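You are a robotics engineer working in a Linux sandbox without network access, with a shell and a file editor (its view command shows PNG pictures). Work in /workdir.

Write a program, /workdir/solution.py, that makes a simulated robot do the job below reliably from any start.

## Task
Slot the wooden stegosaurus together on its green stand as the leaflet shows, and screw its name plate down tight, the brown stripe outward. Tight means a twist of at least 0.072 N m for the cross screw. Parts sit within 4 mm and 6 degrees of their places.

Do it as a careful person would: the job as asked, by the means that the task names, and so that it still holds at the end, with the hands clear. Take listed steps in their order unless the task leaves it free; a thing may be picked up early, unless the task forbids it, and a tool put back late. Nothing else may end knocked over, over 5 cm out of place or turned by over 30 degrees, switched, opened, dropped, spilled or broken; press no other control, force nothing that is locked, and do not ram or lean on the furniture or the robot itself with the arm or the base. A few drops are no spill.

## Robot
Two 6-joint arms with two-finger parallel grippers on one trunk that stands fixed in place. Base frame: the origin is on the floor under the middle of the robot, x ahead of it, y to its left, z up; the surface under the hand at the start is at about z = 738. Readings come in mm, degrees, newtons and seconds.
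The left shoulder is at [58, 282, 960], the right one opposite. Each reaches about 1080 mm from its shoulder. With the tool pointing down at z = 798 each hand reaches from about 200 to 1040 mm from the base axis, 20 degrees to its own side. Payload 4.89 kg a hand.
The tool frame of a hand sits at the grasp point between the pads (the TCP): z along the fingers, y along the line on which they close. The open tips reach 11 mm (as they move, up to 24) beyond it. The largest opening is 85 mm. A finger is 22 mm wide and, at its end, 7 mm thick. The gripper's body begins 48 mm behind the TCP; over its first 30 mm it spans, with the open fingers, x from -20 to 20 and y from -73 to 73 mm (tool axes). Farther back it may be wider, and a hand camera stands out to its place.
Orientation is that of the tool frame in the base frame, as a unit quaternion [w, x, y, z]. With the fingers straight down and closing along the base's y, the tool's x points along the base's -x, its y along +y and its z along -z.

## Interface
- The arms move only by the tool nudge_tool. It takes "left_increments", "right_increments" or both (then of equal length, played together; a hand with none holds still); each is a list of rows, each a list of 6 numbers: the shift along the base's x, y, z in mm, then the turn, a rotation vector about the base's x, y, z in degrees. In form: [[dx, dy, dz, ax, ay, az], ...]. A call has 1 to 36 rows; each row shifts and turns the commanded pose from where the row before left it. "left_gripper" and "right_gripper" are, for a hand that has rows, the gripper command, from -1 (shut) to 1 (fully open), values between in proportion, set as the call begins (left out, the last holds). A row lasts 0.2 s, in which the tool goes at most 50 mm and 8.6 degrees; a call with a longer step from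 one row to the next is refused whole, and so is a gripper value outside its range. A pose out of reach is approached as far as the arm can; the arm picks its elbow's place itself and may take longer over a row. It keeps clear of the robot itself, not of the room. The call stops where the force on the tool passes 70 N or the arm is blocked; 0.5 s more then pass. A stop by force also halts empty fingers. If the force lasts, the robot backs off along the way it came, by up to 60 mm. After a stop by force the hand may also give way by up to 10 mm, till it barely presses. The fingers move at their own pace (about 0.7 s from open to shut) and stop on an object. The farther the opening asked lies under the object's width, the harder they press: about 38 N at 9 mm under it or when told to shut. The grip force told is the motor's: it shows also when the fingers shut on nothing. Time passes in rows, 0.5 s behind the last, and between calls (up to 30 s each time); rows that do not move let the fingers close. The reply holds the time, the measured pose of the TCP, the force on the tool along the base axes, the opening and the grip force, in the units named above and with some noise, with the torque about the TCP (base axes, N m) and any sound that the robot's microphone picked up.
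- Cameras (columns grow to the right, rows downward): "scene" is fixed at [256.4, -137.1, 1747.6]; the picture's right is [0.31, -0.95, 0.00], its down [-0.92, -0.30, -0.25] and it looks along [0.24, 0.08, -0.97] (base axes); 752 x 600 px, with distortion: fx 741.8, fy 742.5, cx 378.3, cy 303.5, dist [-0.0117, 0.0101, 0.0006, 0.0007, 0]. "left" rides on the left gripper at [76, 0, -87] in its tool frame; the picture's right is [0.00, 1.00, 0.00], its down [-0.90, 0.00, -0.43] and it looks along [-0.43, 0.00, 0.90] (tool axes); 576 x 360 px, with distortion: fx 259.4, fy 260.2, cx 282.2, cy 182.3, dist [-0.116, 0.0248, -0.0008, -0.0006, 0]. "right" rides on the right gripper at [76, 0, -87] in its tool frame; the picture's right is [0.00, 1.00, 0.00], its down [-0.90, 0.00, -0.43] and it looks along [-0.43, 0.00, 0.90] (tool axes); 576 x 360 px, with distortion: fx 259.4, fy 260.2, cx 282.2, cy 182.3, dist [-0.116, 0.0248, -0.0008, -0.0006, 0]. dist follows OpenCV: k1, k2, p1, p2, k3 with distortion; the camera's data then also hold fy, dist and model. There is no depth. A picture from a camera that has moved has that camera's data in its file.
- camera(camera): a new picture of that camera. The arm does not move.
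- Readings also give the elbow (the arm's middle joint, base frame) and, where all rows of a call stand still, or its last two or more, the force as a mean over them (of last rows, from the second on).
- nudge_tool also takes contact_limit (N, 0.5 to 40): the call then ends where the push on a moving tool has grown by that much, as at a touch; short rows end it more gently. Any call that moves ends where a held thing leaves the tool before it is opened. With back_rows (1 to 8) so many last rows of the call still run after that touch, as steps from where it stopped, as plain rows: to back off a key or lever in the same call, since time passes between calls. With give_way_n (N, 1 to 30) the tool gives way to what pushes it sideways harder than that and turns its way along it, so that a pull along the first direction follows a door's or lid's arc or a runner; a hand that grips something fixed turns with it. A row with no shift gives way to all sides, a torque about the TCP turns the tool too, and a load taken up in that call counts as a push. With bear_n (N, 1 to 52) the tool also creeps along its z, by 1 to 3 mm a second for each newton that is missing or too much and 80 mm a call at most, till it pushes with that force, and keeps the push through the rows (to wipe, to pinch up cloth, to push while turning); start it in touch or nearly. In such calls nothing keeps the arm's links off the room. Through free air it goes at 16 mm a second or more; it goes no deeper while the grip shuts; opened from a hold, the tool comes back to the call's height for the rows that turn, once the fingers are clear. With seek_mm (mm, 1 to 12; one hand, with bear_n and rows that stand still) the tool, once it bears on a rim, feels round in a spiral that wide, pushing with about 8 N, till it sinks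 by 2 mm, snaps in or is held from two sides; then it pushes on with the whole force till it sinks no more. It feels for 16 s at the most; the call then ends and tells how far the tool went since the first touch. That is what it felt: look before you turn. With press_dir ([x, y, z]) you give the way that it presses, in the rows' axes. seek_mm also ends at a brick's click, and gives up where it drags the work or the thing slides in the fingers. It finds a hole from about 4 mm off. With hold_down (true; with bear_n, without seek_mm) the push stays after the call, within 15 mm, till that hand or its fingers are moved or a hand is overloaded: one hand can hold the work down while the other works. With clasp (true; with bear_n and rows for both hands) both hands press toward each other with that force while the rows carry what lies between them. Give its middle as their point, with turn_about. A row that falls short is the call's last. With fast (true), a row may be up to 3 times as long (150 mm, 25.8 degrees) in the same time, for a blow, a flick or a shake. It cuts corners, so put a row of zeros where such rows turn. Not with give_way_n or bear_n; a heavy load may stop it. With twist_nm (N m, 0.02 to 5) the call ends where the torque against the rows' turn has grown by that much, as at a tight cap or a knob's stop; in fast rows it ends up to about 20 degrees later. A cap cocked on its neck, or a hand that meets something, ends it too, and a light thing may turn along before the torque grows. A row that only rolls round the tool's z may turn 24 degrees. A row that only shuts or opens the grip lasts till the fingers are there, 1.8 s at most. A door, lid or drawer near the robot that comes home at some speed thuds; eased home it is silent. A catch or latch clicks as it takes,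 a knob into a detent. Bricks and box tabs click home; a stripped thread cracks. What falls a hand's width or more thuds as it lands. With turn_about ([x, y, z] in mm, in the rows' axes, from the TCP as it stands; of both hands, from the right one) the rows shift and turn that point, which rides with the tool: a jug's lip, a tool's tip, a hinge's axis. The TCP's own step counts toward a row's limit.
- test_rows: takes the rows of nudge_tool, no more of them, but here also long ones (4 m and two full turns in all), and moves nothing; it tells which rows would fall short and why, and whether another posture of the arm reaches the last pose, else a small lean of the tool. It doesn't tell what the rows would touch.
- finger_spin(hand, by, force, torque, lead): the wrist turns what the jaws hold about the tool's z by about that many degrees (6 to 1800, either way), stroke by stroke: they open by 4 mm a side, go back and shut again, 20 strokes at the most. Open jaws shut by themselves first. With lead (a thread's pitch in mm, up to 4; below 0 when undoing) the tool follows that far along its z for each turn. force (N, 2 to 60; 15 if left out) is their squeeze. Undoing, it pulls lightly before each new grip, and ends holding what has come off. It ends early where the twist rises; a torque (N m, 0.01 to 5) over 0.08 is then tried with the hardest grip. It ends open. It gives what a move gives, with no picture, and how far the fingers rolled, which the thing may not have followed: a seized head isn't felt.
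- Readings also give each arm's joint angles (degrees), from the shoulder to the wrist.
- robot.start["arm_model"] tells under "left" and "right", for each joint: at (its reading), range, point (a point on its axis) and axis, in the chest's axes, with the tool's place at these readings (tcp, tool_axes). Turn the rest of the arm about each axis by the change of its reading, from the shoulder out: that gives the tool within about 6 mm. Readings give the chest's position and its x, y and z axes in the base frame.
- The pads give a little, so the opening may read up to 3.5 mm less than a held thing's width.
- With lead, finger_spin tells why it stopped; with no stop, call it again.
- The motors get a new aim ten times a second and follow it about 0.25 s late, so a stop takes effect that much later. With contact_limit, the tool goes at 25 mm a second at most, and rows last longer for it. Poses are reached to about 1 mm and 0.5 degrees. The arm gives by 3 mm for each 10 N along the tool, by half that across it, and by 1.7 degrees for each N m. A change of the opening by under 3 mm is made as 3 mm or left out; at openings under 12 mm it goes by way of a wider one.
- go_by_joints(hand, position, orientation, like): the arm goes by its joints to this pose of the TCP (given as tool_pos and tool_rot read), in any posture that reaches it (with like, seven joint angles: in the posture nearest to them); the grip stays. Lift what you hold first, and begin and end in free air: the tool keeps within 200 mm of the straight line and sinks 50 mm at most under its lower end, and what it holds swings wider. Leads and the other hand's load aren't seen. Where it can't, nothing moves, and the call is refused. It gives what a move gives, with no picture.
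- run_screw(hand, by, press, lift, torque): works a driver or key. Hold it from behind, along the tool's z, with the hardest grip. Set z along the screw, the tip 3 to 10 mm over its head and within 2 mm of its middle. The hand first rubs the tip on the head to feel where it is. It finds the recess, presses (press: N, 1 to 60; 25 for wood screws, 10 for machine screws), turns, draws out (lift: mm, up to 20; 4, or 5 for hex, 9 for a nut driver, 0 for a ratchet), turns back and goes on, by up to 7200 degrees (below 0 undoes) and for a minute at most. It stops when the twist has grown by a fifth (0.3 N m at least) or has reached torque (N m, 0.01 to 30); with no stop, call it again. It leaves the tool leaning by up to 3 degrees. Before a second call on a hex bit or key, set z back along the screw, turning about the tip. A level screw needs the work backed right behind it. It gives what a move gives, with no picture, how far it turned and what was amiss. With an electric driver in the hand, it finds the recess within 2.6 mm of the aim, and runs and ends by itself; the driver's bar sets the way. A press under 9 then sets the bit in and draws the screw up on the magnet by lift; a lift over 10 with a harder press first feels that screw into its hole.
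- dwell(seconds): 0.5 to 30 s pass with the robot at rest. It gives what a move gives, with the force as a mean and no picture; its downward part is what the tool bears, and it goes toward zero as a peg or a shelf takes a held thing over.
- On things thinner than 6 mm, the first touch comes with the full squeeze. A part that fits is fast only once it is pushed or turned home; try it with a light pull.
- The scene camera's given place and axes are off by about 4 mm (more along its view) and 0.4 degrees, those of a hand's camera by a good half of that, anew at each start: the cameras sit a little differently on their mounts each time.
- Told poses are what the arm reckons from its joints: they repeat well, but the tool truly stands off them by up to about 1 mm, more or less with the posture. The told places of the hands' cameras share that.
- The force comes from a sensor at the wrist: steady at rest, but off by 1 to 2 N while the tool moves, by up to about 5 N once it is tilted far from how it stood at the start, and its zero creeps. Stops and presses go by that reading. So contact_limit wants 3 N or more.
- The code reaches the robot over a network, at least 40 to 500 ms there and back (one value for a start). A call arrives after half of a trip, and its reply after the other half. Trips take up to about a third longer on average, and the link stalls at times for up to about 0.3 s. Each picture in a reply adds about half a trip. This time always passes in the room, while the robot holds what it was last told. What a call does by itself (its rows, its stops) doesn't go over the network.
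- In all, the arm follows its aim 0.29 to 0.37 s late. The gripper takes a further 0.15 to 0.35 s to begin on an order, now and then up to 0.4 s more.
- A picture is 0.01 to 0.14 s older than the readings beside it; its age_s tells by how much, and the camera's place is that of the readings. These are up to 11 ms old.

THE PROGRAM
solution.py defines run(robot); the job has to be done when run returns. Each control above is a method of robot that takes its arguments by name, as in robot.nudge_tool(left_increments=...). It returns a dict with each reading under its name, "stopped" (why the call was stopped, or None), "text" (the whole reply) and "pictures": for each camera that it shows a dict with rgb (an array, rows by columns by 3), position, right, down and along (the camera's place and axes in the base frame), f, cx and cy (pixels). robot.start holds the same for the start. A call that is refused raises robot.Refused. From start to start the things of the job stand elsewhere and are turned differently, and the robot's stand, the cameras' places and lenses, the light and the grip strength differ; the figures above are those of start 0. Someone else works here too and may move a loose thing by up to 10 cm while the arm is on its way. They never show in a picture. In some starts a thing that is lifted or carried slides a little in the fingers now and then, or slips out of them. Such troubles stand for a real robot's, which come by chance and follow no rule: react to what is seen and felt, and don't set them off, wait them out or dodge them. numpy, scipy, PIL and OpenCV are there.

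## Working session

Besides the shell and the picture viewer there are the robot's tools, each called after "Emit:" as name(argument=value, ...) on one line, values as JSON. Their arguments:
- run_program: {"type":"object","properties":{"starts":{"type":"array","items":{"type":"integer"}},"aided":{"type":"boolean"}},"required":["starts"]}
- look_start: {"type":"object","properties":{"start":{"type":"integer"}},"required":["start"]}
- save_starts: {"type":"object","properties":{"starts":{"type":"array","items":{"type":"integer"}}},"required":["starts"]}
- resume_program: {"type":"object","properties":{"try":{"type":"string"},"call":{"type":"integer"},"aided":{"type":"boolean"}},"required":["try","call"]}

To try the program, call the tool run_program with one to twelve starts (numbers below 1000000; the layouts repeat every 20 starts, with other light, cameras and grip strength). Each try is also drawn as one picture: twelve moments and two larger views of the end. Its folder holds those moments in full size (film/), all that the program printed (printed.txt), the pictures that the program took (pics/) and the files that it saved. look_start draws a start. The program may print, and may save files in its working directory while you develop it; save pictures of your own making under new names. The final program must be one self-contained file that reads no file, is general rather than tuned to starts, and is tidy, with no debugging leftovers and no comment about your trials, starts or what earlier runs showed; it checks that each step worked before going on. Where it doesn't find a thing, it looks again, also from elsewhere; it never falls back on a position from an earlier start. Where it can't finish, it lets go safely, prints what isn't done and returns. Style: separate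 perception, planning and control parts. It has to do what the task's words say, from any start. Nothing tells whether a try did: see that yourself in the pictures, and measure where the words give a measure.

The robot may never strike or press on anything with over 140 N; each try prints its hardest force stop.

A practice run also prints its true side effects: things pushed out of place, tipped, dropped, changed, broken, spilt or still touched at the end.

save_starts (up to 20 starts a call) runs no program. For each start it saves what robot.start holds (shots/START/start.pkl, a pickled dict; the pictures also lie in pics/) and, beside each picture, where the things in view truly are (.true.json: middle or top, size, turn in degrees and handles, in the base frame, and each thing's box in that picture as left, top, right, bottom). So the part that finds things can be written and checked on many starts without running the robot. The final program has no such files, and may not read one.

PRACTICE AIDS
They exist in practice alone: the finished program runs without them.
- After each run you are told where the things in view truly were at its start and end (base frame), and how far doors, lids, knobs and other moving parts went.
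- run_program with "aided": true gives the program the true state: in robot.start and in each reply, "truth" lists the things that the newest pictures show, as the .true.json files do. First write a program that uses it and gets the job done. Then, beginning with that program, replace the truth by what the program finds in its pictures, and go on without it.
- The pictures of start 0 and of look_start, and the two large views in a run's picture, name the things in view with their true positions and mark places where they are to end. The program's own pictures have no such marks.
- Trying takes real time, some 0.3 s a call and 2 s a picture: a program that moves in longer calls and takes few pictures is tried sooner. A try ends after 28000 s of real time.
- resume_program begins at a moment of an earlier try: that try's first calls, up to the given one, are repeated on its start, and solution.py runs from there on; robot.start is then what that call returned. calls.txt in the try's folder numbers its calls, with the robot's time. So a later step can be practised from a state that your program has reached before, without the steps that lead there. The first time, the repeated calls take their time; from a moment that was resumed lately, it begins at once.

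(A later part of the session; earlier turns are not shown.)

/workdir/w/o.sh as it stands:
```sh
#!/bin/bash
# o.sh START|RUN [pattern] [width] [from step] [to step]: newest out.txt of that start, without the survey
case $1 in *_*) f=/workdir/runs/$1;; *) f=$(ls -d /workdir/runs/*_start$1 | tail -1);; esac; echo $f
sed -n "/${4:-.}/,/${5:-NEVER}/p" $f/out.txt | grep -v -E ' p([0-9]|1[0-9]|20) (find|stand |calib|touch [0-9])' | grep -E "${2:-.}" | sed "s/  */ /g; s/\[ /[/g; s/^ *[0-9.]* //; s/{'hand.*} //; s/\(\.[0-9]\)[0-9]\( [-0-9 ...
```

Emit:
resume_program(try="035_start50", call=326, aided=true)

```text
start 50: the program ran to its end; ended at 2194 s after 505 calls; force stops 0; side effects: none; picture: runs/038_start50/film.png
truly, at the start (base frame, mm): dinosaur stand middle [696.0, -62.0, 747.0], turned 90.0 degrees; short leg frame middle [655.0, -352.0, 785.0], turned -30.0 degrees; tall leg frame middle [775.0, 162.0, 793.0], turned 2.0 degrees; red rib middle [683.0, 158.0, 782.0], turned 2.0 degrees; orange rib middle [615.0, -329.0, 792.0], turned -30.0 degrees; yellow rib middle [729.0, 160.0, 787.0], turned 2.0 degrees; blue rib middle [637.0, 156.0, 775.0], turned 2.0 degrees; tail spike piece middle [575.0, -307.0, 767.0], turned -30.0 degrees; dinosaur backbone middle [833.0, -30.0, 791.0], turned -84.0 degrees; dinosaur head middle [664.0, 247.0, 750.0], turned 77.0 degrees; name plate middle [580.0, -7.0, 761.0], turned -99.0 degrees; cross screw middle [595.0, 89.0, 742.0], turned 165.0 degrees; cross screw middle [771.0, -280.0, 742.0], turned 152.0 degrees; red round brick middle [745.0, 374.0, 750.0], turned 91.0 degrees; white two-by-three brick middle [661.0, 410.0, 750.0], turned -89.0 degrees; purple two-by-two brick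 middle [740.0, 436.0, 750.0], turned -86.0 degrees
truly, at the end (base frame, mm): dinosaur stand middle [708.0, -50.0, 747.0], turned 92.0 degrees; short leg frame middle [692.0, -117.0, 785.0], turned -88.0 degrees; tall leg frame middle [686.0, 13.0, 793.0], turned 93.0 degrees; red rib middle [690.0, -89.0, 848.0], turned -87.0 degrees; orange rib middle [689.0, -57.0, 866.0], turned -87.0 degrees; yellow rib middle [687.0, -27.0, 862.0], turned 92.0 degrees; blue rib middle [684.0, 39.0, 853.0], turned 93.0 degrees; tail spike piece middle [683.0, 73.0, 852.0], turned 92.0 degrees; dinosaur backbone middle [688.0, -42.0, 834.0], turned 93.0 degrees; dinosaur head middle [664.0, 247.0, 750.0], turned 77.0 degrees; name plate middle [751.0, -48.0, 757.0], turned 92.0 degrees; cross screw middle [749.0, -10.0, 755.0], turned -56.0 degrees; pink two-by-three brick middle [592.0, 482.0, 750.0], turned -88.0 degrees; stubby screwdriver middle [546.0, -206.0, 791.0], turned 65.0 degrees; yellow two-by-three building plate middle [659.0, 489.0, 744.0], turned -87.0 degrees; white two-by-three brick middle [661.0, 410.0, 750.0], turned -89.0 degrees
Couldn't fit the tail spikes: the backbone isn't home.
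Not done: fit tail spikes
```

```bash
cd /workdir/w; cat o1.txt; ./o.sh 50 "" 130 | grep -v " > \| plan \| grasp \|sighted\|hover" | head -110
```

```text
0 stand [ 522 -134] l lr rl l l r(sh:s0) l(ta:s0) l(ba:s0) l(re:b24) r(or:b-47) l(ye:-s0) r(bl:o4) r(ta:o5) l(he:o-9) 42s
1 stand [545  63] l rl rl ?t11 ?t22 l(sh:s-3) l(ta:s2) l(ba:s2) l(re:b24) l(or:b44) l(ye:b-61) r(bl:o4) r(ta:o5) l(he:o-5) 22s
2 stand [ 469 -174] l [screw 1 [593 -36] stop] lr ?t11 ?t22 r(sh:s-62) r(ta:s3) r(ba:s2) r(re:-s3) r(or:b-47) r(ye:b-24) r(bl:o4) r(ta:o9) l(he:o-5) 34s
3 stand [674 -39] l [screw 1 [ 580 -118] stop] rl r r r(sh:s0) l(ta:s1) l(ba:s1) l(re:b24) r(or:b-47) r(ye:b-24) r(bl:o4) r(ta:o5) l3(he:o0) 33s
4 stand [611 -16] r rl rl r r l(sh:s-3) r(ta:s3) r(ba:s2) r(re:b31) l(or:b44) r(ye:b-24) r(bl:o4) r(ta:o5) l(he:o-9) 15s
5 stand [ 733 -125] l lr lr r r r(sh:s-62) l(ta:s1) r(ba:s1) r(re:-s0) r(or:b-47) r(ye:b-24) r(bl:o4) r(ta:o5) l(he:o-5) 31s
6 stand [439 -73] l rl rl ?t11 ?t22 r(sh:-) r(ta:s3) l(ba:s1) r(re:-s3) r(or:b-58) r(ye:b-24) r(bl:o4) r(ta:o5) l(he:o-5) 49s
7 stand [ 525 -180] r [screw 1 [ 374 -463] stop] lr ?t11 ?t22 r(sh:s0) r(ta:s3) r(ba:s2) r(re:-s0) r(or:b-58) r(ye:b-24) r(bl:o4) r(ta:o5) l(he:o-9) 45s
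8 stand [693 -98] r lr lr r r r(sh:s-2) l(ta:s3) r(ba:s1) l(re:-s2) r(or:b44) l(ye:b-24) l(bl:o4) l(ta:o5) r(he:o0) 23s
9 stand [ 879 -117] r [screw 1 [ 680 -317] stop] [screw 2 [884  17] stop] r r r(sh:s0) l2(ta:s80) [backbone [1012 -104] tow] r3(re:-s-59) r(or:b-57) r2(ye:b-29) r2(bl:o3) r(ta:o1) l2(he:o-5) 62s
10 stand [696 -62] r rl rl r r r(sh:s-3) l(ta:s3) r(ba:s1) r(re:b24) r(or:b44) l(ye:b-24) l(bl:o4) l(ta:o5) r(he:o-5) 20s
11 stand [545  57] l lr lr ?t11 ?t22 r(sh:s0) l(ta:s-1) r(ba:s2) l(re:b24) r(or:b-47) l(ye:-s0) r(bl:o4) r(ta:o5) l(he:o-9) 39s
12 stand [720  34] r rl lr r r r(sh:s-1) l(ta:s1) r(ba:s3) l(re:b24) r(or:b49) l(ye:b-31) l(bl:--) r(ta:o5) l(he:-y22) 26s
13 stand [ 490 -222] r lr rl ?t11 ?t22 r(sh:s-2) r(ta:s3) r(ba:s2) r(re:-s0) r(or:b-58) r(ye:b-24) r(bl:o4) r(ta:o5) l(he:o-5) 26s
14 stand [663  -3] l rl [screw 2 [ 825 -199] stop] r r r(sh:s0) r(ta:s3) l(ba:s1) r(re:-s0) r(or:b-47) r(ye:b-24) r(bl:o4) r(ta:o9) l(he:o-5) 34s
15 stand [737 -29] l rl rl r r r(sh:s0) l(ta:s2) r(ba:s3) l(re:b24) r(or:b-47) l(ye:b-31) r(bl:o4) r(ta:o5) l(he:o-9) 22s
16 stand [730  23] l lr rl r r r(sh:s-1) l(ta:s2) l(ba:s2) l(re:b24) r(or:b49) l(ye:b-31) r(bl:o4) r(ta:o5) l(he:o-9) 21s
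17 stand [ 494 -213] l rl [screw 2 [ 656 -441] stop] ?t11 ?t22 r(sh:s0) r(ta:s3) r(ba:s2) r(re:-s0) r(or:b-47) r(ye:b-24) r(bl:o4) r(ta:o5) l(he:o-5) 37s
18 stand [ 442 -148] l rl [screw 2 [ 364 -463] stop] ?t11 ?t22 r(sh:s-58) r(ta:s3) l(ba:s-1) r(re:-s0) r(or:b-47) r(ye:b-24) r(bl:o4) r(ta:o5) l(he:o-5) 39s
19 stand [774 -10] l rl lr r r r(sh:s0) l(ta:s2) r2(ba:s3) l(re:b24) r(or:b-47) l(ye:b-31) l2(bl:-r-31) r(ta:o5) l(he:o-5) 23s
/workdir/runs/038_start50
c1 p0 fingers [0.0 -0.5 0.0 | 0.0 0.0 0.0]
c1 p0 fingers [0.0 0.0 0.0 | 0.0 0.0 0.0]
c1 p0 STEP fit backbone
c5 p1 TRUTH backbone [833 -30 791] y-84 t0 rel[40. -143. 36.]
c21 p5 touch [-3.5 3.1 24.3 | -0.0 -0.8 -0.3] [-0.3 0.3 0.4]
c22 p5 swept [4.5 3.2 19.3 | 0.0 -0.2 0.1] [0. -0.9 2.8]
c27 p9 bridge [0.6 2.3 12.2 | 0.2 -0.2 0.1] [-0.4 -0.7 2.3]
c31 p11 sidled 0.0 [6, -6] [0.5 1.8 13.4 | 0.2 -0.2 0.1] [-0.4 -0.7 0.3]
c34 p13 pushed [-0.7 1.3 11.3 | 0.2 0.5 -0.3] [0.1 0. 0.2]
c36 p13 sidled -1.5 [6, -6] [-0.2 -1.5 12.5 | 0.1 0.6 -0.2] [-0.2 0.1 0.1]
c39 p15 pushed [-0.2 -0.4 4.7 | 0.1 0.1 -0.1] [-1.3 -1.5 2.9]
c40 p15 pressed [-0.2 -0.3 0.4 | -0.0 0.1 -0.1] [-1.8 -3.6 8.7]
c44 p17 seated backbone 0.54 [0.2 -0.0 0.6 | 0.2 -0.3 -0.2] short legs 0.60 [-0.1 0.1 0.1 | -0.0 0.4 -0.0] tall legs 0.52 [0.0 0.0
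c44 p17 TRUTH leg frame [669 -125 785] y-93 t1 rel[-64. 19. 30.]; leg frame [674 3 793] y88 t0 rel[64. 18. 38.]; backbone [672 -47
c44 p17 STEP fit red rib
c47 p18 TRUTH red rib [683 158 782] y2 t0 rel[220. 15. 27.]
c65 p22 lined 4 [2.7 -0.5 27.1 | -0.4 -0.0 0.2] [-0.2 0.1 -0.3]
c66 p22 tap [2.4 -0.1 10.2 | -0.3 -0.0 0.2] [1.3 0.6 0.9]
c73 p24 bear backbone left [24.5 -0.1 96.1 | -179.8 40.3 0.6] [0.4 -0.4 -14.7] [-3.7 0. 17.2]
c74 p24 rub 1 [2.4 0.4 9.9 | 0.4 -0.4 0.2] [1.7 -1.7 4.5]
c75 p24 rub 2 [0.4 0.4 8.0 | 0.4 -0.3 0.2] [1.1 -1.2 3.3]
c76 p24 eased [-0.0 0.8 3.1 | 0.4 -0.2 0.3] [0.9 -0.1 3.5]
c83 p27 pressed [0.5 -1.0 -1.1 | -0.8 -0.4 0.4] [-1.1 0.5 6.3]
c87 p29 seated red rib 0.61 [0.3 -0.1 -0.3 | 0.4 -0.4 0.2] backbone 0.59 [0.4 -0.3 0.4 | -0.3 -0.2 -0.1]
c87 p29 TRUTH red rib [670 -93 845] y-92 t0 rel[-32. 19. 90.]; backbone [672 -48 827] y88 t0 rel[13. 18. 72.]
c87 p29 STEP fit orange rib
c90 p30 TRUTH range rib [615 -329 792] y-30 t0 rel[-269. 66. 37.]
c104 p34 lined 0 [-2.4 0.1 26.8 | 0.1 -0.0 0.0] [-0.2 -0.1 -0.4]
c105 p34 tap [-2.1 0.2 11.9 | 0.1 -0.2 0.0] [0.6 0.5 0.6]
c112 p36 bear backbone left [44.4 -0.1 94.8 | 179.9 54.3 1.2] [0.4 0.1 -11.9] [-3.1 -1.6 17.8]
c113 p36 rub 1 [-2.0 -0.2 11.9 | -0.3 0.1 0.0] [0.2 -2.7 7.4]
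c114 p36 rub 2 [-1.4 -0.1 12.2 | -0.3 0.4 0.0] [0.5 -4.3 7.2]
c115 p36 rub 3 [-0.4 -0.1 11.9 | -0.3 0.6 0.0] [0.2 -5.5 7.4]
c116 p36 rub 4 [1.5 -0.2 10.7 | -0.3 0.2 0.0] [0. -4.7 7.8]
c117 p36 rub 5 [1.6 -0.7 10.5 | -0.4 0.6 0.0] [0.4 -6.8 7.6]
c118 p36 rub 6 [2.2 -0.7 10.5 | -0.4 0.7 0.0] [0.6 -8.9 8.1]
c119 p36 rub 5 [2.3 -0.8 10.5 | -0.4 0.6 0.0] [0.4 -7. 8. ]
c120 p36 rub 4 [2.3 -0.6 10.4 | -0.3 0.2 0.0] [0.4 -4.7 7.4]
c121 p36 rub 3 [1.5 -0.4 6.2 | -0.2 0.0 0.0] [-0.2 -1.3 3.7]
c122 p36 eased [1.3 -0.2 1.4 | -0.3 -0.0 0.0] [0.7 -0.9 3.4]
c129 p39 pressed [-0.2 -0.1 0.5 | 0.6 0.1 0.3] [-0.7 -0.7 9. ]
c133 p41 seated orange rib 0.59 [-0.2 0.0 0.3 | 0.1 0.2 -0.1] backbone 0.60 [1.0 -0.2 0.3 | -0.3 -0.2 -0.1]
c133 p41 TRUTH range rib [671 -60 852] y-92 t0 rel[1. 20. 97.]; backbone [672 -47 827] y87 t0 rel[14. 20. 72.]
c133 p41 STEP fit yellow rib
c137 p42 TRUTH ellow rib [729 160 787] y3 t0 rel[224. -26. 32.]
c155 p46 lined 3 [0.2 2.2 27.4 | -0.5 -0.0 -0.3] [-0.8 0.2 1.3]
c156 p46 tap [0.0 2.2 11.4 | -0.5 -0.0 -0.3] [-0.5 -0.3 2.6]
c160 p48 sidled 0.0 [6, -6] [0.9 -0.3 12.6 | -0.8 -0.0 -0.4] [-0.5 0. 0.4]
c163 p50 pushed [0.2 -0.6 4.9 | -0.9 -0.1 -0.6] [0.1 -0.7 3.5]
c164 p50 pressed [0.0 -1.0 -1.0 | -0.9 -0.1 -0.6] [-2. 0.5 8.2]
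c168 p52 seated yellow rib 0.60 [0.5 -0.1 -0.5 | -0.0 -0.5 -0.1] backbone 0.57 [0.6 0.0 0.0 | 0.3 -0.4 -0.1]
c168 p52 TRUTH ellow rib [673 -28 852] y87 t1 rel[33. 20. 97.]; backbone [672 -47 827] y87 t0 rel[14. 20. 72.]
c168 p52 STEP fit blue rib
c171 p53 TRUTH blue rib [637 156 775] y3 t0 rel[215. 65. 20.]
c190 p58 bear orange rib right [4.5 0.1 112.0 | 140.2 0.3 90.7] [0.4 -0.7 -11.0] [-2.9 0.2 18.6]
c191 p59 swayed [0.1 0.0 0.0 | -0.0 0.0 -0.0] [-0.0 -0.1 0.0 | -0.0 0.0 -0.0]
c196 p59 lined 4 [2.1 -0.7 27.6 | -0.1 0.0 0.2] [-0.7 -0.8 -1. ]
c197 p59 tap [1.7 -0.5 10.0 | -0.2 0.0 0.2] [-0.1 -0.3 0.1]
c199 p60 rub 1 [0.5 -0.2 10.5 | 0.0 -0.1 0.0] [-1.2 1.2 7.1]
c200 p60 rub 2 [-0.7 -0.9 10.3 | -0.0 -0.1 0.0] [-1.7 1.5 7. ]
c201 p60 rub 3 [-2.2 -0.7 9.8 | -0.0 -0.2 0.0] [-1.3 1.3 7.1]
c202 p60 rub 4 [-3.8 -0.6 7.7 | 0.0 -0.2 0.0] [-1.1 2.3 3.5]
c203 p60 eased [-3.2 -0.8 5.5 | -0.0 -0.1 -0.1] [-1.4 1.9 6.5]
c205 p61 pressed [-1.8 -2.3 0.6 | -0.5 -0.5 0.0] [-2.1 3.4 9.3]
c213 p64 seated blue rib 0.59 [-0.3 0.5 3.2 | 1.1 -0.4 -5.0] backbone 0.58 [-0.2 -0.2 0.0 | 0.2 -0.5 -0.0]
c213 p64 TRUTH blue rib [677 35 840] y87 t4 rel[96. 19. 85.]; backbone [673 -47 827] y88 t0 rel[14. 19. 72.]
c220 p64 bear orange rib right [0.0 0.0 108.2 | -179.7 0.4 86.8] [0.9 0.0 -10.4] [-1.4 -0.2 17.8]
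c225 p64 bear blue rib left [-8.7 -0.4 78.4 | 178.4 25.0 4.7] [0.4 -0.2 -14.3] [-2.7 -0.3 16.4]
c234 p67 inspected backbone 0.60 [-0.0 0.7 0.1 | 0.8 -0.3 0.1]
c234 p67 inspected blue rib 0.65 [1.4 -0.5 -0.0 | -0.4 -2.1 0.3]
c234 p67 STEP fit tail spikes
c238 p68 TRUTH ike piece [575 -307 767] y-30 t0 rel[-251. 103. 12.]
c258 p73 bear orange rib right [5.7 1.0 109.4 | 168.1 0.8 98.4] [1.6 0.0 -10.2] [-1.8 -1.5 18.8]
c259 p74 swayed [0.0 0.0 0.0 | -0.0 0.0 -0.0] [0.6 -0.0 -0.0 | -0.0 0.0 -0.0]
c262 p74 lined 2 [-3.2 0.3 27.3 | -0.0 -0.3 0.0] [-0.6 -0.6 0.5]
c263 p74 tap [-3.8 0.2 15.4 | -0.3 -0.4 0.0] [0.5 -0.1 0.4]
c265 p75 sidled -0.0 [6, -6] [-4.0 -0.8 15.6 | -1.1 -0.5 0.0] [0.8 0.1 0.8]
c267 p76 pushed [-4.3 -0.6 15.0 | -0.5 -0.4 -0.0] [0.2 0.1 0.8]
c269 p76 sidled 1.5 [6, -6] [-4.6 0.7 15.2 | -0.5 -0.4 -0.1] [1.4 -0.5 -0.2]
c271 p77 pushed [-4.4 -0.5 15.0 | -1.0 -0.5 -0.5] [1. -0.1 1. ]
c272 p77 rub 1 [-4.1 -0.6 14.6 | -1.2 -0.3 -0.5] [-0.1 -1.6 7.8]
c273 p77 rub 2 [-2.9 -0.6 14.3 | -1.2 -0.1 -0.7] [-0.1 -3.2 7.6]
c274 p77 rub 3 [-1.5 -0.6 14.4 | -1.1 -0.0 -0.7] [1.2 -3.5 6.2]
c275 p77 rub 4 [-0.9 -0.7 14.1 | -1.2 -0.0 -0.8] [1.2 -4.1 7. ]
c276 p77 rub 5 [0.6 -0.7 13.6 | -1.2 0.0 -0.8] [1.7 -3.8 6.2]
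c277 p77 rub 6 [1.3 -0.4 13.5 | -1.2 0.1 -0.9] [2.2 -6.5 6. ]
c278 p77 rub 5 [1.3 -0.5 13.5 | -1.2 -0.0 -0.8] [1.4 -4.1 6.1]
c279 p77 rub 4 [1.1 -0.6 13.3 | -1.2 -0.3 -0.7] [0.4 -1.4 7.9]
c280 p77 rub 3 [0.2 -1.0 13.1 | -1.1 -0.4 -0.5] [0.4 0.2 6.8]
c281 p77 rub 2 [-0.6 -1.1 13.3 | -1.1 -0.4 -0.5] [0.3 0.3 6.7]
c282 p77 rub 1 [-1.7 -1.2 13.3 | -1.1 -0.6 -0.4] [0.2 2.3 6.7]
c283 p77 rub 0 [-2.7 -0.8 13.2 | -1.2 -0.7 -0.3] [1. 3.7 6.3]
c284 p77 rub -1 [-3.8 -1.3 13.3 | -1.1 -0.8 -0.3] [-1.9 5.7 8.1]
c285 p77 rub -2 [-4.8 -1.5 13.3 | -1.1 -0.9 -0.4] [-2.1 6.5 8.3]
c286 p77 rub -3 [-5.2 -1.4 13.3 | -1.2 -1.2 -0.2] [-0.6 9. 8.2]
c287 p77 rub -2 [-5.2 -1.4 13.2 | -1.2 -0.8 -0.3] [0.1 4.8 8. ]
c288 p77 rub -1 [-4.7 -1.3 13.4 | -1.1 -0.6 -0.4] [-1. 2.1 6.3]
c289 p77 rub 0 [-3.5 -1.5 13.3 | -1.1 -0.6 -0.4] [-0.5 1.4 6.1]
c290 p77 eased [-3.5 -1.2 13.3 | -1.2 -0.5 -0.4] [1.5 0.7 6.2]
c292 p78 sidled -1.5 [6, -6] [-2.0 -1.6 14.4 | -2.3 -0.7 -0.1] [-0.1 0.6 0.7]
c294 p79 pushed [-2.6 -1.2 14.0 | -2.2 -0.7 0.0] [-0.1 0.4 1. ]
c297 p79 sidled 3.0 [6, -6] [-2.9 2.1 14.1 | -2.1 -0.7 -0.2] [1.1 1.3 -0.5]
c299 p80 pushed [-2.5 -0.1 15.5 | -3.9 -0.9 -0.6] [1.4 0.9 0.7]
c301 p80 sidled -3.0 [6, -6] [-2.8 -2.9 15.5 | -3.7 -1.2 -0.4] [-2. 0.9 -0.6]
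c303 p81 pushed [-3.3 -1.5 14.2 | -3.3 -0.9 0.1] [-0.7 0.6 1.7]
c318 p85 bear orange rib right [5.8 0.8 109.4 | 168.3 0.2 98.1] [0.4 0.4 -10.7] [-1. -0.8 17. ]
c319 p86 swayed [-0.0 0.1 0.0 | -0.0 0.0 -0.0] [0.2 0.2 0.0 | -0.0 0.0 0.0]
c322 p86 lined 2 [-2.7 0.3 26.8 | 0.1 -0.1 0.3] [-0.3 -0.1 -0.4]
c323 p86 tap [-3.4 -0.0 14.0 | -0.0 -0.1 0.3] [-0.2 -0.4 0.5]
```

```bash
cd /workdir/w; wc -l src/*; cat build.sh o.sh; ls /workdir | tail -30
```

```text
    16 src/00_head.py
    95 src/10_geom.py
   376 src/20_shapes.py
   274 src/30_vision.py
   419 src/35_search.py
    65 src/45_chain.py
   204 src/46_room.py
   330 src/47_plan.py
   209 src/50_control.py
   180 src/55_lookout.py
   154 src/60_job.py
   409 src/65_fitting.py
   110 src/70_run.py
  2841 total
#!/bin/bash
# build.sh final | build.sh dev [extra.py]   (lines ending in "#DEV" exist only in dev builds)
cd /workdir/w
if [ "$1" = final ]; then cat src/*.py | grep -v '#DEV$' > ../solution.py; else cat src/*.py $2 dev.py > ../solution.py; fi
python -c "import ast;ast.parse(open('/workdir/solution.py').read())"; wc -l ../solution.py
#!/bin/bash
# o.sh START|RUN [pattern] [width] [from step] [to step]: newest out.txt of that start, without the survey
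case $1 in *_*) f=/workdir/runs/$1;; *) f=$(ls -d /workdir/runs/*_start$1 | tail -1);; esac; echo $f
sed -n "/${4:-.}/,/${5:-NEVER}/p" $f/out.txt | grep -v -E ' p([0-9]|1[0-9]|20) (find|stand |calib|touch [0-9])' | grep -E "${2:-.}" | sed "s/  */ /g; s/\[ /[/g; s/^ *[0-9.]* //; s/{'hand.*} //; s/\(\.[0-9]\)[0-9]\( [-0-9|]\|\]\)/\1\2/g" | cut -c1-${3:-200}
pics
runs
shots
solution.py
start0
w
```

```bash
cd /workdir/w; cat src/65_fitting.py
```

```text
class Fitting:
    """Brings what an arm holds to one of its seat's goals, while the other hand's camera looks on from the side."""

    TAPS = [0.8 * np.sqrt(i) * heading(137.5 * i) for i in range(9)]
    PROOF = LIKELY

    def __init__(self, rig, arm, seat, goal):
        self.rig, self.world, self.arm, self.seat, self.part = rig, rig.world, arm, seat, arm.load
        self.base, self.helper = self.world.bodies[seat.base], self.world.other(arm)
        self.place = inverse(self.base.pose) @ goal
        self.mates = [self.world.bodies[name] for name in seat.mates]
        self.attempt, self.free_force, self.post = 0, np.zeros(3), None

    def goal(self, height=0.0):
        return self.base.pose @ self.place @ shift(z=height)

    def tool(self, height, offset=np.eye(4)):
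        return self.goal(height) @ offset @ inverse(self.arm.hold)

    def miss(self, point=(0, 0, 0)):
        """How far a point of the part is from where it belongs, in the part's axes."""
        return apply(inverse(self.goal()) @ self.part.pose, point) - point

    @property
    def levers(self):
        """Whether a push may lever the backbone off the legs."""
        return self.part.name in OVERHANGING and not self.helper.pinning

    def state(self, what): note("  ", what, inverse(self.goal()) @ self.part.pose, self.arm.force - self.free_force) #DEV
    def do(self):
        self.approach()
        for self.attempt in range(3):
            self.hover(self.seat.depth + 5)
            if self.enter() and self.press():
                self.release()
                return
            self.draw_out(self.seat.depth + 5)
            self.let_up()
        raise Trouble(f"the {self.part.name} didn't go in")

    def approach(self):
        _TAG[0] = "put " + self.part.name #DEV
        self.rig.travel(self.arm, self.tool(self.seat.rise))
        self.arm.bound = self.tool(0)
        self.sight(self.watch())

    def watch(self):
        """Posts the other hand where it sees the part and its joint; gives its picture, if any, in a list."""
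        cloud = self.part.shape.cloud
        joint = cloud[np.abs(cloud[:, 2] - self.seat.joint) < 14]
        points = apply(self.goal(self.seat.depth + 6), np.vstack([p[::max(1, len(p) // 25)] for p in (cloud, joint)]))
        closing, distance = bearing(self.arm.pose[:3, 1]), max(160.0, 0.85 * norm(np.ptp(points, axis=0)))
        stations = [(closing + side + swing, elevation, distance * scale)
                    for swings, scale in (((0, 20, -20), 1), ((0, 20, -20), 1.35), ((40, -40, 60, -60), 1.2))
                    for elevation in (28, 42) for swing in swings for side in (0, 180)]
        self.helper.set_fingers(FULL_OPENING)
        watching = self.rig.look(self.helper, points, stations, subject=self.part)
        self.post = self.helper.pose if watching else None
        return watching

    def pictures(self, watching=None):
        posted = self.post is not None and is_near(self.helper.pose, self.post, 5, 2)
        return [self.rig.picture(self.arm)], watching or ([self.rig.picture(self.helper)] if posted else [])

    def sight(self, watching=None):
        own, watching = self.pictures(watching)
        sight_in(self.arm, own, watching, self.base.root, self.mates, self.world)
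        if evidence(self.base.root, own + watching, self.world.besides()) < LIKELY:
            raise Missing(self.base.root)

    def hover(self, height):
        self.arm.feel(self.tool(height), 2.0)
        self.sight()
        self.free_force = self.arm.weigh()

    def hold_down(self):
        return self.rig.steady(self.helper, self.part)

    def let_up(self):
        if self.helper.pinning:
            self.helper.unpin()
            self.watch()

    def draw_out(self, height):
        """Lifts the part. Where a tight fit takes the stand along, the other hand has to hold that down."""
        engaged = self.arm.pose
        free = raised(engaged, max(0.0, height - self.miss()[2]))
        self.arm.follow([free], 2.0)
        if self.base.root.name == "stand" and not self.helper.pinning and self.arm.weigh()[2] < self.free_force[2] - 0.9:
            note("hangs", self.free_force, self.arm.force) #DEV
            self.arm.feel(engaged, 2.0, 6.0)
            self.hold_down()
            self.arm.follow([free], 2.0)
            self.let_up()
            self.sight()

    def is_in(self):
        if self.levers:
            self.sight()
        return self.miss()[2] < self.seat.bite - 2.2

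    def enter(self):
        """Taps on the seat, at the aim and then round it, and tells whether the part has sunk in."""
        for aside in self.TAPS:
            if self.miss()[2] < self.seat.depth + 2:
                self.draw_out(self.seat.depth + 3)
            self.tap(aside, 5.0)
            if self.is_in():
                return True
        return False

    def line_up(self, height, aside=(0, 0)):
        """Lowers the part to that height, over again till it gets there in line: going on down, the arm then stays so."""
        goal = raised(self.goal(self.seat.bite) @ shift(*aside), height - self.seat.bite)
        for _ in range(5):
            self.arm.aim, tool = self.arm.pose, goal @ inverse(self.arm.hold)
            touched = self.arm.follow([raised(tool, 2.5), tool], 1.3, contact_limit=5.0)
            if touched or norm((apply(self.part.pose, self.seat.joint * UP) - apply(goal, self.seat.joint * UP))[:2]) < 0.35:
                break
        self.state("lined %d" % _) #DEV

    def tap(self, aside, force):
        lowest, force = (self.seat.bite - 4.5, 5.0) if self.levers else (self.seat.bite - 8, force)
        self.line_up(self.seat.depth + 3, aside)
        self.arm.feel(raised(self.arm.aim, lowest - self.miss()[2]), 0.9, force)
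        self.state("tap") #DEV

    def press(self):
        """Pushes the part home, rocking it if it binds, and tells whether it went."""
        force = 5.0 if self.levers else 9.0
        for rock in (0, 1.2, -1.2):
            pose = self.part.pose @ about((0, 0, self.seat.joint), turn(rock, rock))
            self.arm.feel(raised(pose, -self.miss()[2] - Arm.GIVE * force) @ inverse(self.arm.hold), 0.8, force)
            self.state("pressed") #DEV
            if self.miss()[2] < 2:
                break
        return self.miss()[2] < self.seat.bite - 4

    def release(self):
        self.arm.let_go()
        self.part.base = self.base
        self.arm.lift()
        self.let_up()
        self.check()

    def check(self):
        own, watching = self.pictures()
        fit_root(self.base.root, own, watching, self.world)
        for part in self.mates + [self.part]:
            fit_play(part, own + watching, self.world)
        note("seated", *[x for b in [self.part] + self.mates for x in (b.name, evidence(b, own + watching, self.world.besides()), inverse(SEATS[b.name].nearest(self.world, b)) @ b.pose)]); note_truth(self.part.name, *[b.name for b in self.mates]) #DEV
        if evidence(self.part, own + watching, self.world.besides()) < self.PROOF:
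            raise Missing(self.part)


class JointFitting(Fitting):
    """Joins wood to wood. A joint grips more firmly than the work weighs, so the other hand holds that where it has to."""

    def do(self):
        """After a mishap, a part that is caught in its joint is left there."""
        try:
            super().do()
        except Trouble:
            if self.arm.load and self.is_caught():
                self.part.lost = True
                self.arm.let_go()
            raise

    def is_caught(self):
        return self.miss()[2] < self.seat.depth - 5 and norm(self.miss()[:2]) < 15

    def hover(self, height):
        super().hover(height)
        if self.levers:
            before = self.rig.picture(self.arm)
            if self.hold_down():
                follow_sway(self.base, before, self.rig.picture(self.arm), self.world)

    def draw_out(self, height):
        if self.is_caught() and not self.hold_down():
            raise Trouble(f"the {self.part.name} is stuck")
        super().draw_out(height)


class NotchFitting(JointFitting):
    """Crossed notches. Where only one of them takes the other board, the part sticks half way and can slide along that."""

    def is_in(self):
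        return super().is_in() and self.seat.height(self.world, self.part) < self.seat.bite - 2.2

    def work_in(self):
        """Gets a part that sticks half way into its joint, and tells whether it went."""
        if not self.is_in():
            self.sight()
            across = self.miss((self.seat.joint - NOTCH_DEPTH) * UP)[1]
            sidles = [functools.partial(self.sidle, step * np.sign(across)) for step in (0, -1.5, 1.5, -3, 3)]
            first = 2 * (abs(across) > 0.8)
            for remedy in sidles[:first] + [self.rub] + sidles[max(1, first):]:
                remedy()
                if self.is_in():
                    break
        return self.is_in()

    def sidle(self, across):
        """Walks the part to that place across the back by rocking it, which overcomes the joint's grip, and pushes on it."""
        pivot, room = (self.seat.joint - NOTCH_DEPTH / 2) * UP, Room(self.world, self.arm)
        stroke = (across - self.miss(pivot)[1]) * self.goal()[:3, 1]

        def rocked(share, angle):
            return shift(*share * stroke + UP) @ self.part.pose @ about(pivot, turn(x=angle)) @ inverse(self.arm.hold)

        ends = [next((side * angle for angle in (6, 4, 2) if room.clearance(rocked(0, side * angle), loaded=False) > 2), 0) for side in (1, -1)]
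        shares = np.linspace(0, 1, 4 + int(6 * norm(stroke)))
        self.arm.follow([rocked(share, ends[i % 2]) for i, share in enumerate(shares)] + [rocked(1, 0)], 4.0)
        self.state("sidled %s %s" % (across, ends)) #DEV
        self.arm.feel(raised(self.arm.aim, -8), 0.8, 5.0 if self.levers else 9.0)
        self.sight()
        self.state("pushed") #DEV

    def rub(self):
        """Bears on the part and slides it along the back, to either side, till it sinks or is held."""
        pinned = self.helper.pinning
        self.hold_down()
        way = self.goal()[:3, 0] * (-1 if self.miss(self.seat.joint * UP)[0] > 0 else 1)
        force, gone = max(1.0, self.free_force[2] + (4.0 if self.levers else 7.0)), 0
        for side, end in ((1, 6), (-1, -6), (1, 0)):
            while side * gone < side * end and (self.arm.force - self.free_force) @ way * side > -9 and not self.is_in():
                self.arm.bear(force, 1.4 * side * way)
                gone += side
                self.state("rub %d" % gone) #DEV
        self.arm.bear(force, 0.7 * Arm.GIVE * ((self.arm.force - self.free_force) @ way) * way)
        self.state("eased") #DEV
        if not pinned:
            self.let_up()
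        self.sight()


class RibFitting(NotchFitting):
    """The notches in the back are flared on their uphill side."""

    def enter(self):
        before, behind = np.interp(self.place[0, 3] + np.array([-0.6, 0.6]), list(BACK_LINE), list(BACK_LINE.values()))
        self.tap((self.place[0, 0] * (behind - before) + _ERR[0], _ERR[1]), 8.0)
        return self.work_in()


class LegFitting(Fitting):
    """The feet have no lead-in: leaning, they find the slot with one edge, which is then pushed to its wall and righted."""

    TAPS = [0.42 * np.sqrt(i) * heading(137.5 * i) for i in range(12)]

    def leaning(self, side, angle, across=0.0, along=0.0, height=0.0):
        lean = about((side * BOARD / 2, 0, 0), turn(y=side * angle))
        return self.tool(self.seat.depth + height, shift(side * across, along) @ lean)

    def choose_lean(self):
        for angle, alone in itertools.product((25, 18, 12), (False, True)):
            room = Room(self.world, self.arm, alone=alone)
            for side in (1, -1):
                if all(room.clearance(self.leaning(side, angle, height=z), loaded=False) > Room.MARGIN for z in (-3, 8)):
                    if alone:
                        self.rig.park(self.helper)
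                    return side, angle
        return None

    def enter(self):
        choice = self.choose_lean()
        if not choice:
            return super().enter()
        side, angle = choice
        self.arm.move(self.leaning(side, angle, -1.7, 0, 7))
        for along in (0, 0.7, -0.7, 0, 1.4, -1.4):
            self.arm.feel(self.leaning(side, angle, -1.7, along, 2), 2.0)
            self.arm.feel(self.leaning(side, angle, -1.7, along, -4), 0.6, 3.0)
            _, along, height = self.miss((side * BOARD / 2, 0, 0)) - self.seat.depth * UP
            note("   tap", angle, along, height) #DEV
            if height < -0.036 * angle:
                break
        way = [(1, -0.7), (1, 0.3)] + [(1 - share, 1.3 + 1.2 * share) for share in np.linspace(0, 1, 11)]
        self.arm.follow([self.leaning(side, share * angle, across, along, height - 0.3) for share, across in way])
        self.arm.feel(raised(self.arm.aim, -7), 0.8, 9.0)
        self.state("rolled") #DEV
        return self.miss()[2] < self.seat.depth - 3


class BackboneFitting(NotchFitting):
    """The legs rock in their slots, so the backbone is drawn along their tops, beside their notches, till they are in its own."""

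    def offset(self, height, along, across=3.0, pitch=-0.8):
        return self.tool(self.seat.depth + height, shift(along, across) @ about((0, 0, self.seat.joint), turn(y=pitch)))

    def draw_out(self, height):
        """A pull would take the legs out of the stand."""
        if self.is_caught():
            raise Trouble("the backbone is stuck")
        super().draw_out(height)

    def enter(self):
        start = -4.5 - self.attempt
        self.arm.feel(self.offset(5, start), 2.0)
        self.arm.feel(self.offset(-4, start), 0.6, 3.0)
        self.state("touch") #DEV
        touch = self.miss()[2] - self.seat.depth
        way = [self.offset(touch - 0.8, start), self.offset(-0.7, -1), self.offset(-1, 3), self.offset(-2, 6)]
        self.arm.follow(way + [self.offset(-6, 4, 2.5, 0)], 0.7, contact_limit=14.0)
        self.state("swept") #DEV
        if self.miss()[2] > self.seat.depth - 3.5:
            return False
        self.sight()
        self.arm.follow([self.offset(-11.5, 0, -0.8 + _ERR[1], 0), self.offset(-19, 0, -0.4 + _ERR[1], 0)], 0.7, contact_limit=10.0)
        self.sight()
        self.state("bridge") #DEV
        return self.work_in()


class PlateFitting(Fitting):
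    """The plate is only laid down, with its holes over those of the stand."""

    PROOF = 0.5

    def watch(self):
        return []

    def enter(self):
        self.line_up(3)
        self.arm.feel(raised(self.arm.aim, -7), 0.6, 3.0)
        self.state("laid") #DEV
        return self.miss()[2] < 4

    def press(self):
        return True


class ScrewFitting(Fitting):
    """The screw drops as far as its thread, which the fingers then start."""

    TAPS = [0.85 * np.sqrt(i) * heading(137.5 * i) for i in range(14)]

    def watch(self):
        return []

    def sight(self, watching=None):
        """The shiny screw shows poorly, so the first taps go by how it was gripped."""
        super().sight()
        if not self.attempt:
            self.arm.hold = self.arm.gripped

    def enter(self):
        on_plate = apply(inverse(self.place), self.place[:3, 3] * (0.8, 1, 1))
        self.arm.feel(self.tool(self.seat.depth + 6, shift(*on_plate)), 2.0)
        self.arm.feel(self.tool(0, shift(*on_plate)), 0.6, 3.0)
        self.state("gauge") #DEV
        self.arm.hold = self.arm.hold @ shift(z=self.seat.depth - self.miss()[2])
        self.arm.gripped = self.arm.hold
        return self.sink_below(self.seat.depth, np.zeros(3)) and self.sink_below(self.seat.depth - PLATE_HEIGHT, self.miss())

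    def sink_below(self, level, middle):
        """Taps round a middle till the tip has passed a level: that of the plate's top, or that of the stand's."""
        for aside in self.TAPS:
            if self.miss()[2] > level - 1.5:
                offset = shift(*(middle + aside)[:2])
                self.arm.follow([raised(self.arm.aim, 1.2), self.tool(level + 1.5, offset)], 3.0)
                self.arm.feel(self.tool(-3, offset), 0.5, 3.0)
                self.state("tap") #DEV
        return self.miss()[2] <= level - 1.5

    def press(self):
        head = apply(self.part.pose, (SCREW_LENGTH - 3.5) * UP)
        upright = frame(head + finger_reach(SCREW_HEAD) * UP, -UP, self.arm.pose[:3, 1])
        self.arm.let_go()
        if self.arm.chain.solve(upright) is not None and not self.arm.feel(upright, 2.0):
            self.arm.call("finger_spin", hand=self.arm.side, by=900, force=15, lead=THREAD_PITCH, torque=0.03)
        return True


class Tightening(Fitting):
    """Works the screwdriver that an arm holds till a screw is tight."""

    TORQUE, RECESS_DEPTH, BACKLASH = 0.14, 4.0, 3.0

    @staticmethod
    def seat_on(screw):
        return Seat("stand", raised(SEATS[screw.name].pose, SCREW_LENGTH - THREAD_DEPTH), 0, 25, (), turns=ANY_WAY)

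    def do(self):
        self.approach()
        for _ in range(8):
            self.hover(THREAD_DEPTH + 3)
            self.rig.park(self.helper)
            self.arm.feel(self.tool(THREAD_DEPTH + 3), 2.0)
            reply = self.arm.call("run_screw", hand=self.arm.side, by=2400, press=10, lift=4, torque=self.TORQUE)
            self.state("driven") #DEV
            twisted = "twist" in (reply["stopped"] or "")
            tight = twisted and self.miss()[2] < 2 - self.RECESS_DEPTH
            if twisted:
                self.arm.follow([self.part.pose @ turn(z=self.BACKLASH) @ inverse(self.arm.hold)])
            self.draw_out(THREAD_DEPTH + 5)
            note_truth("cross", "plate") #DEV
            if tight:
                self.arm.bound = None
                return
        raise Trouble("a screw didn't get tight")


FITTINGS = {"name plate": PlateFitting, "screw 1": ScrewFitting, "screw 2": ScrewFitting, "screwdriver": Fitting,
            "short legs": LegFitting, "tall legs": LegFitting, "backbone": BackboneFitting, "head": JointFitting}
_ERR = [0, 0] #DEV
```

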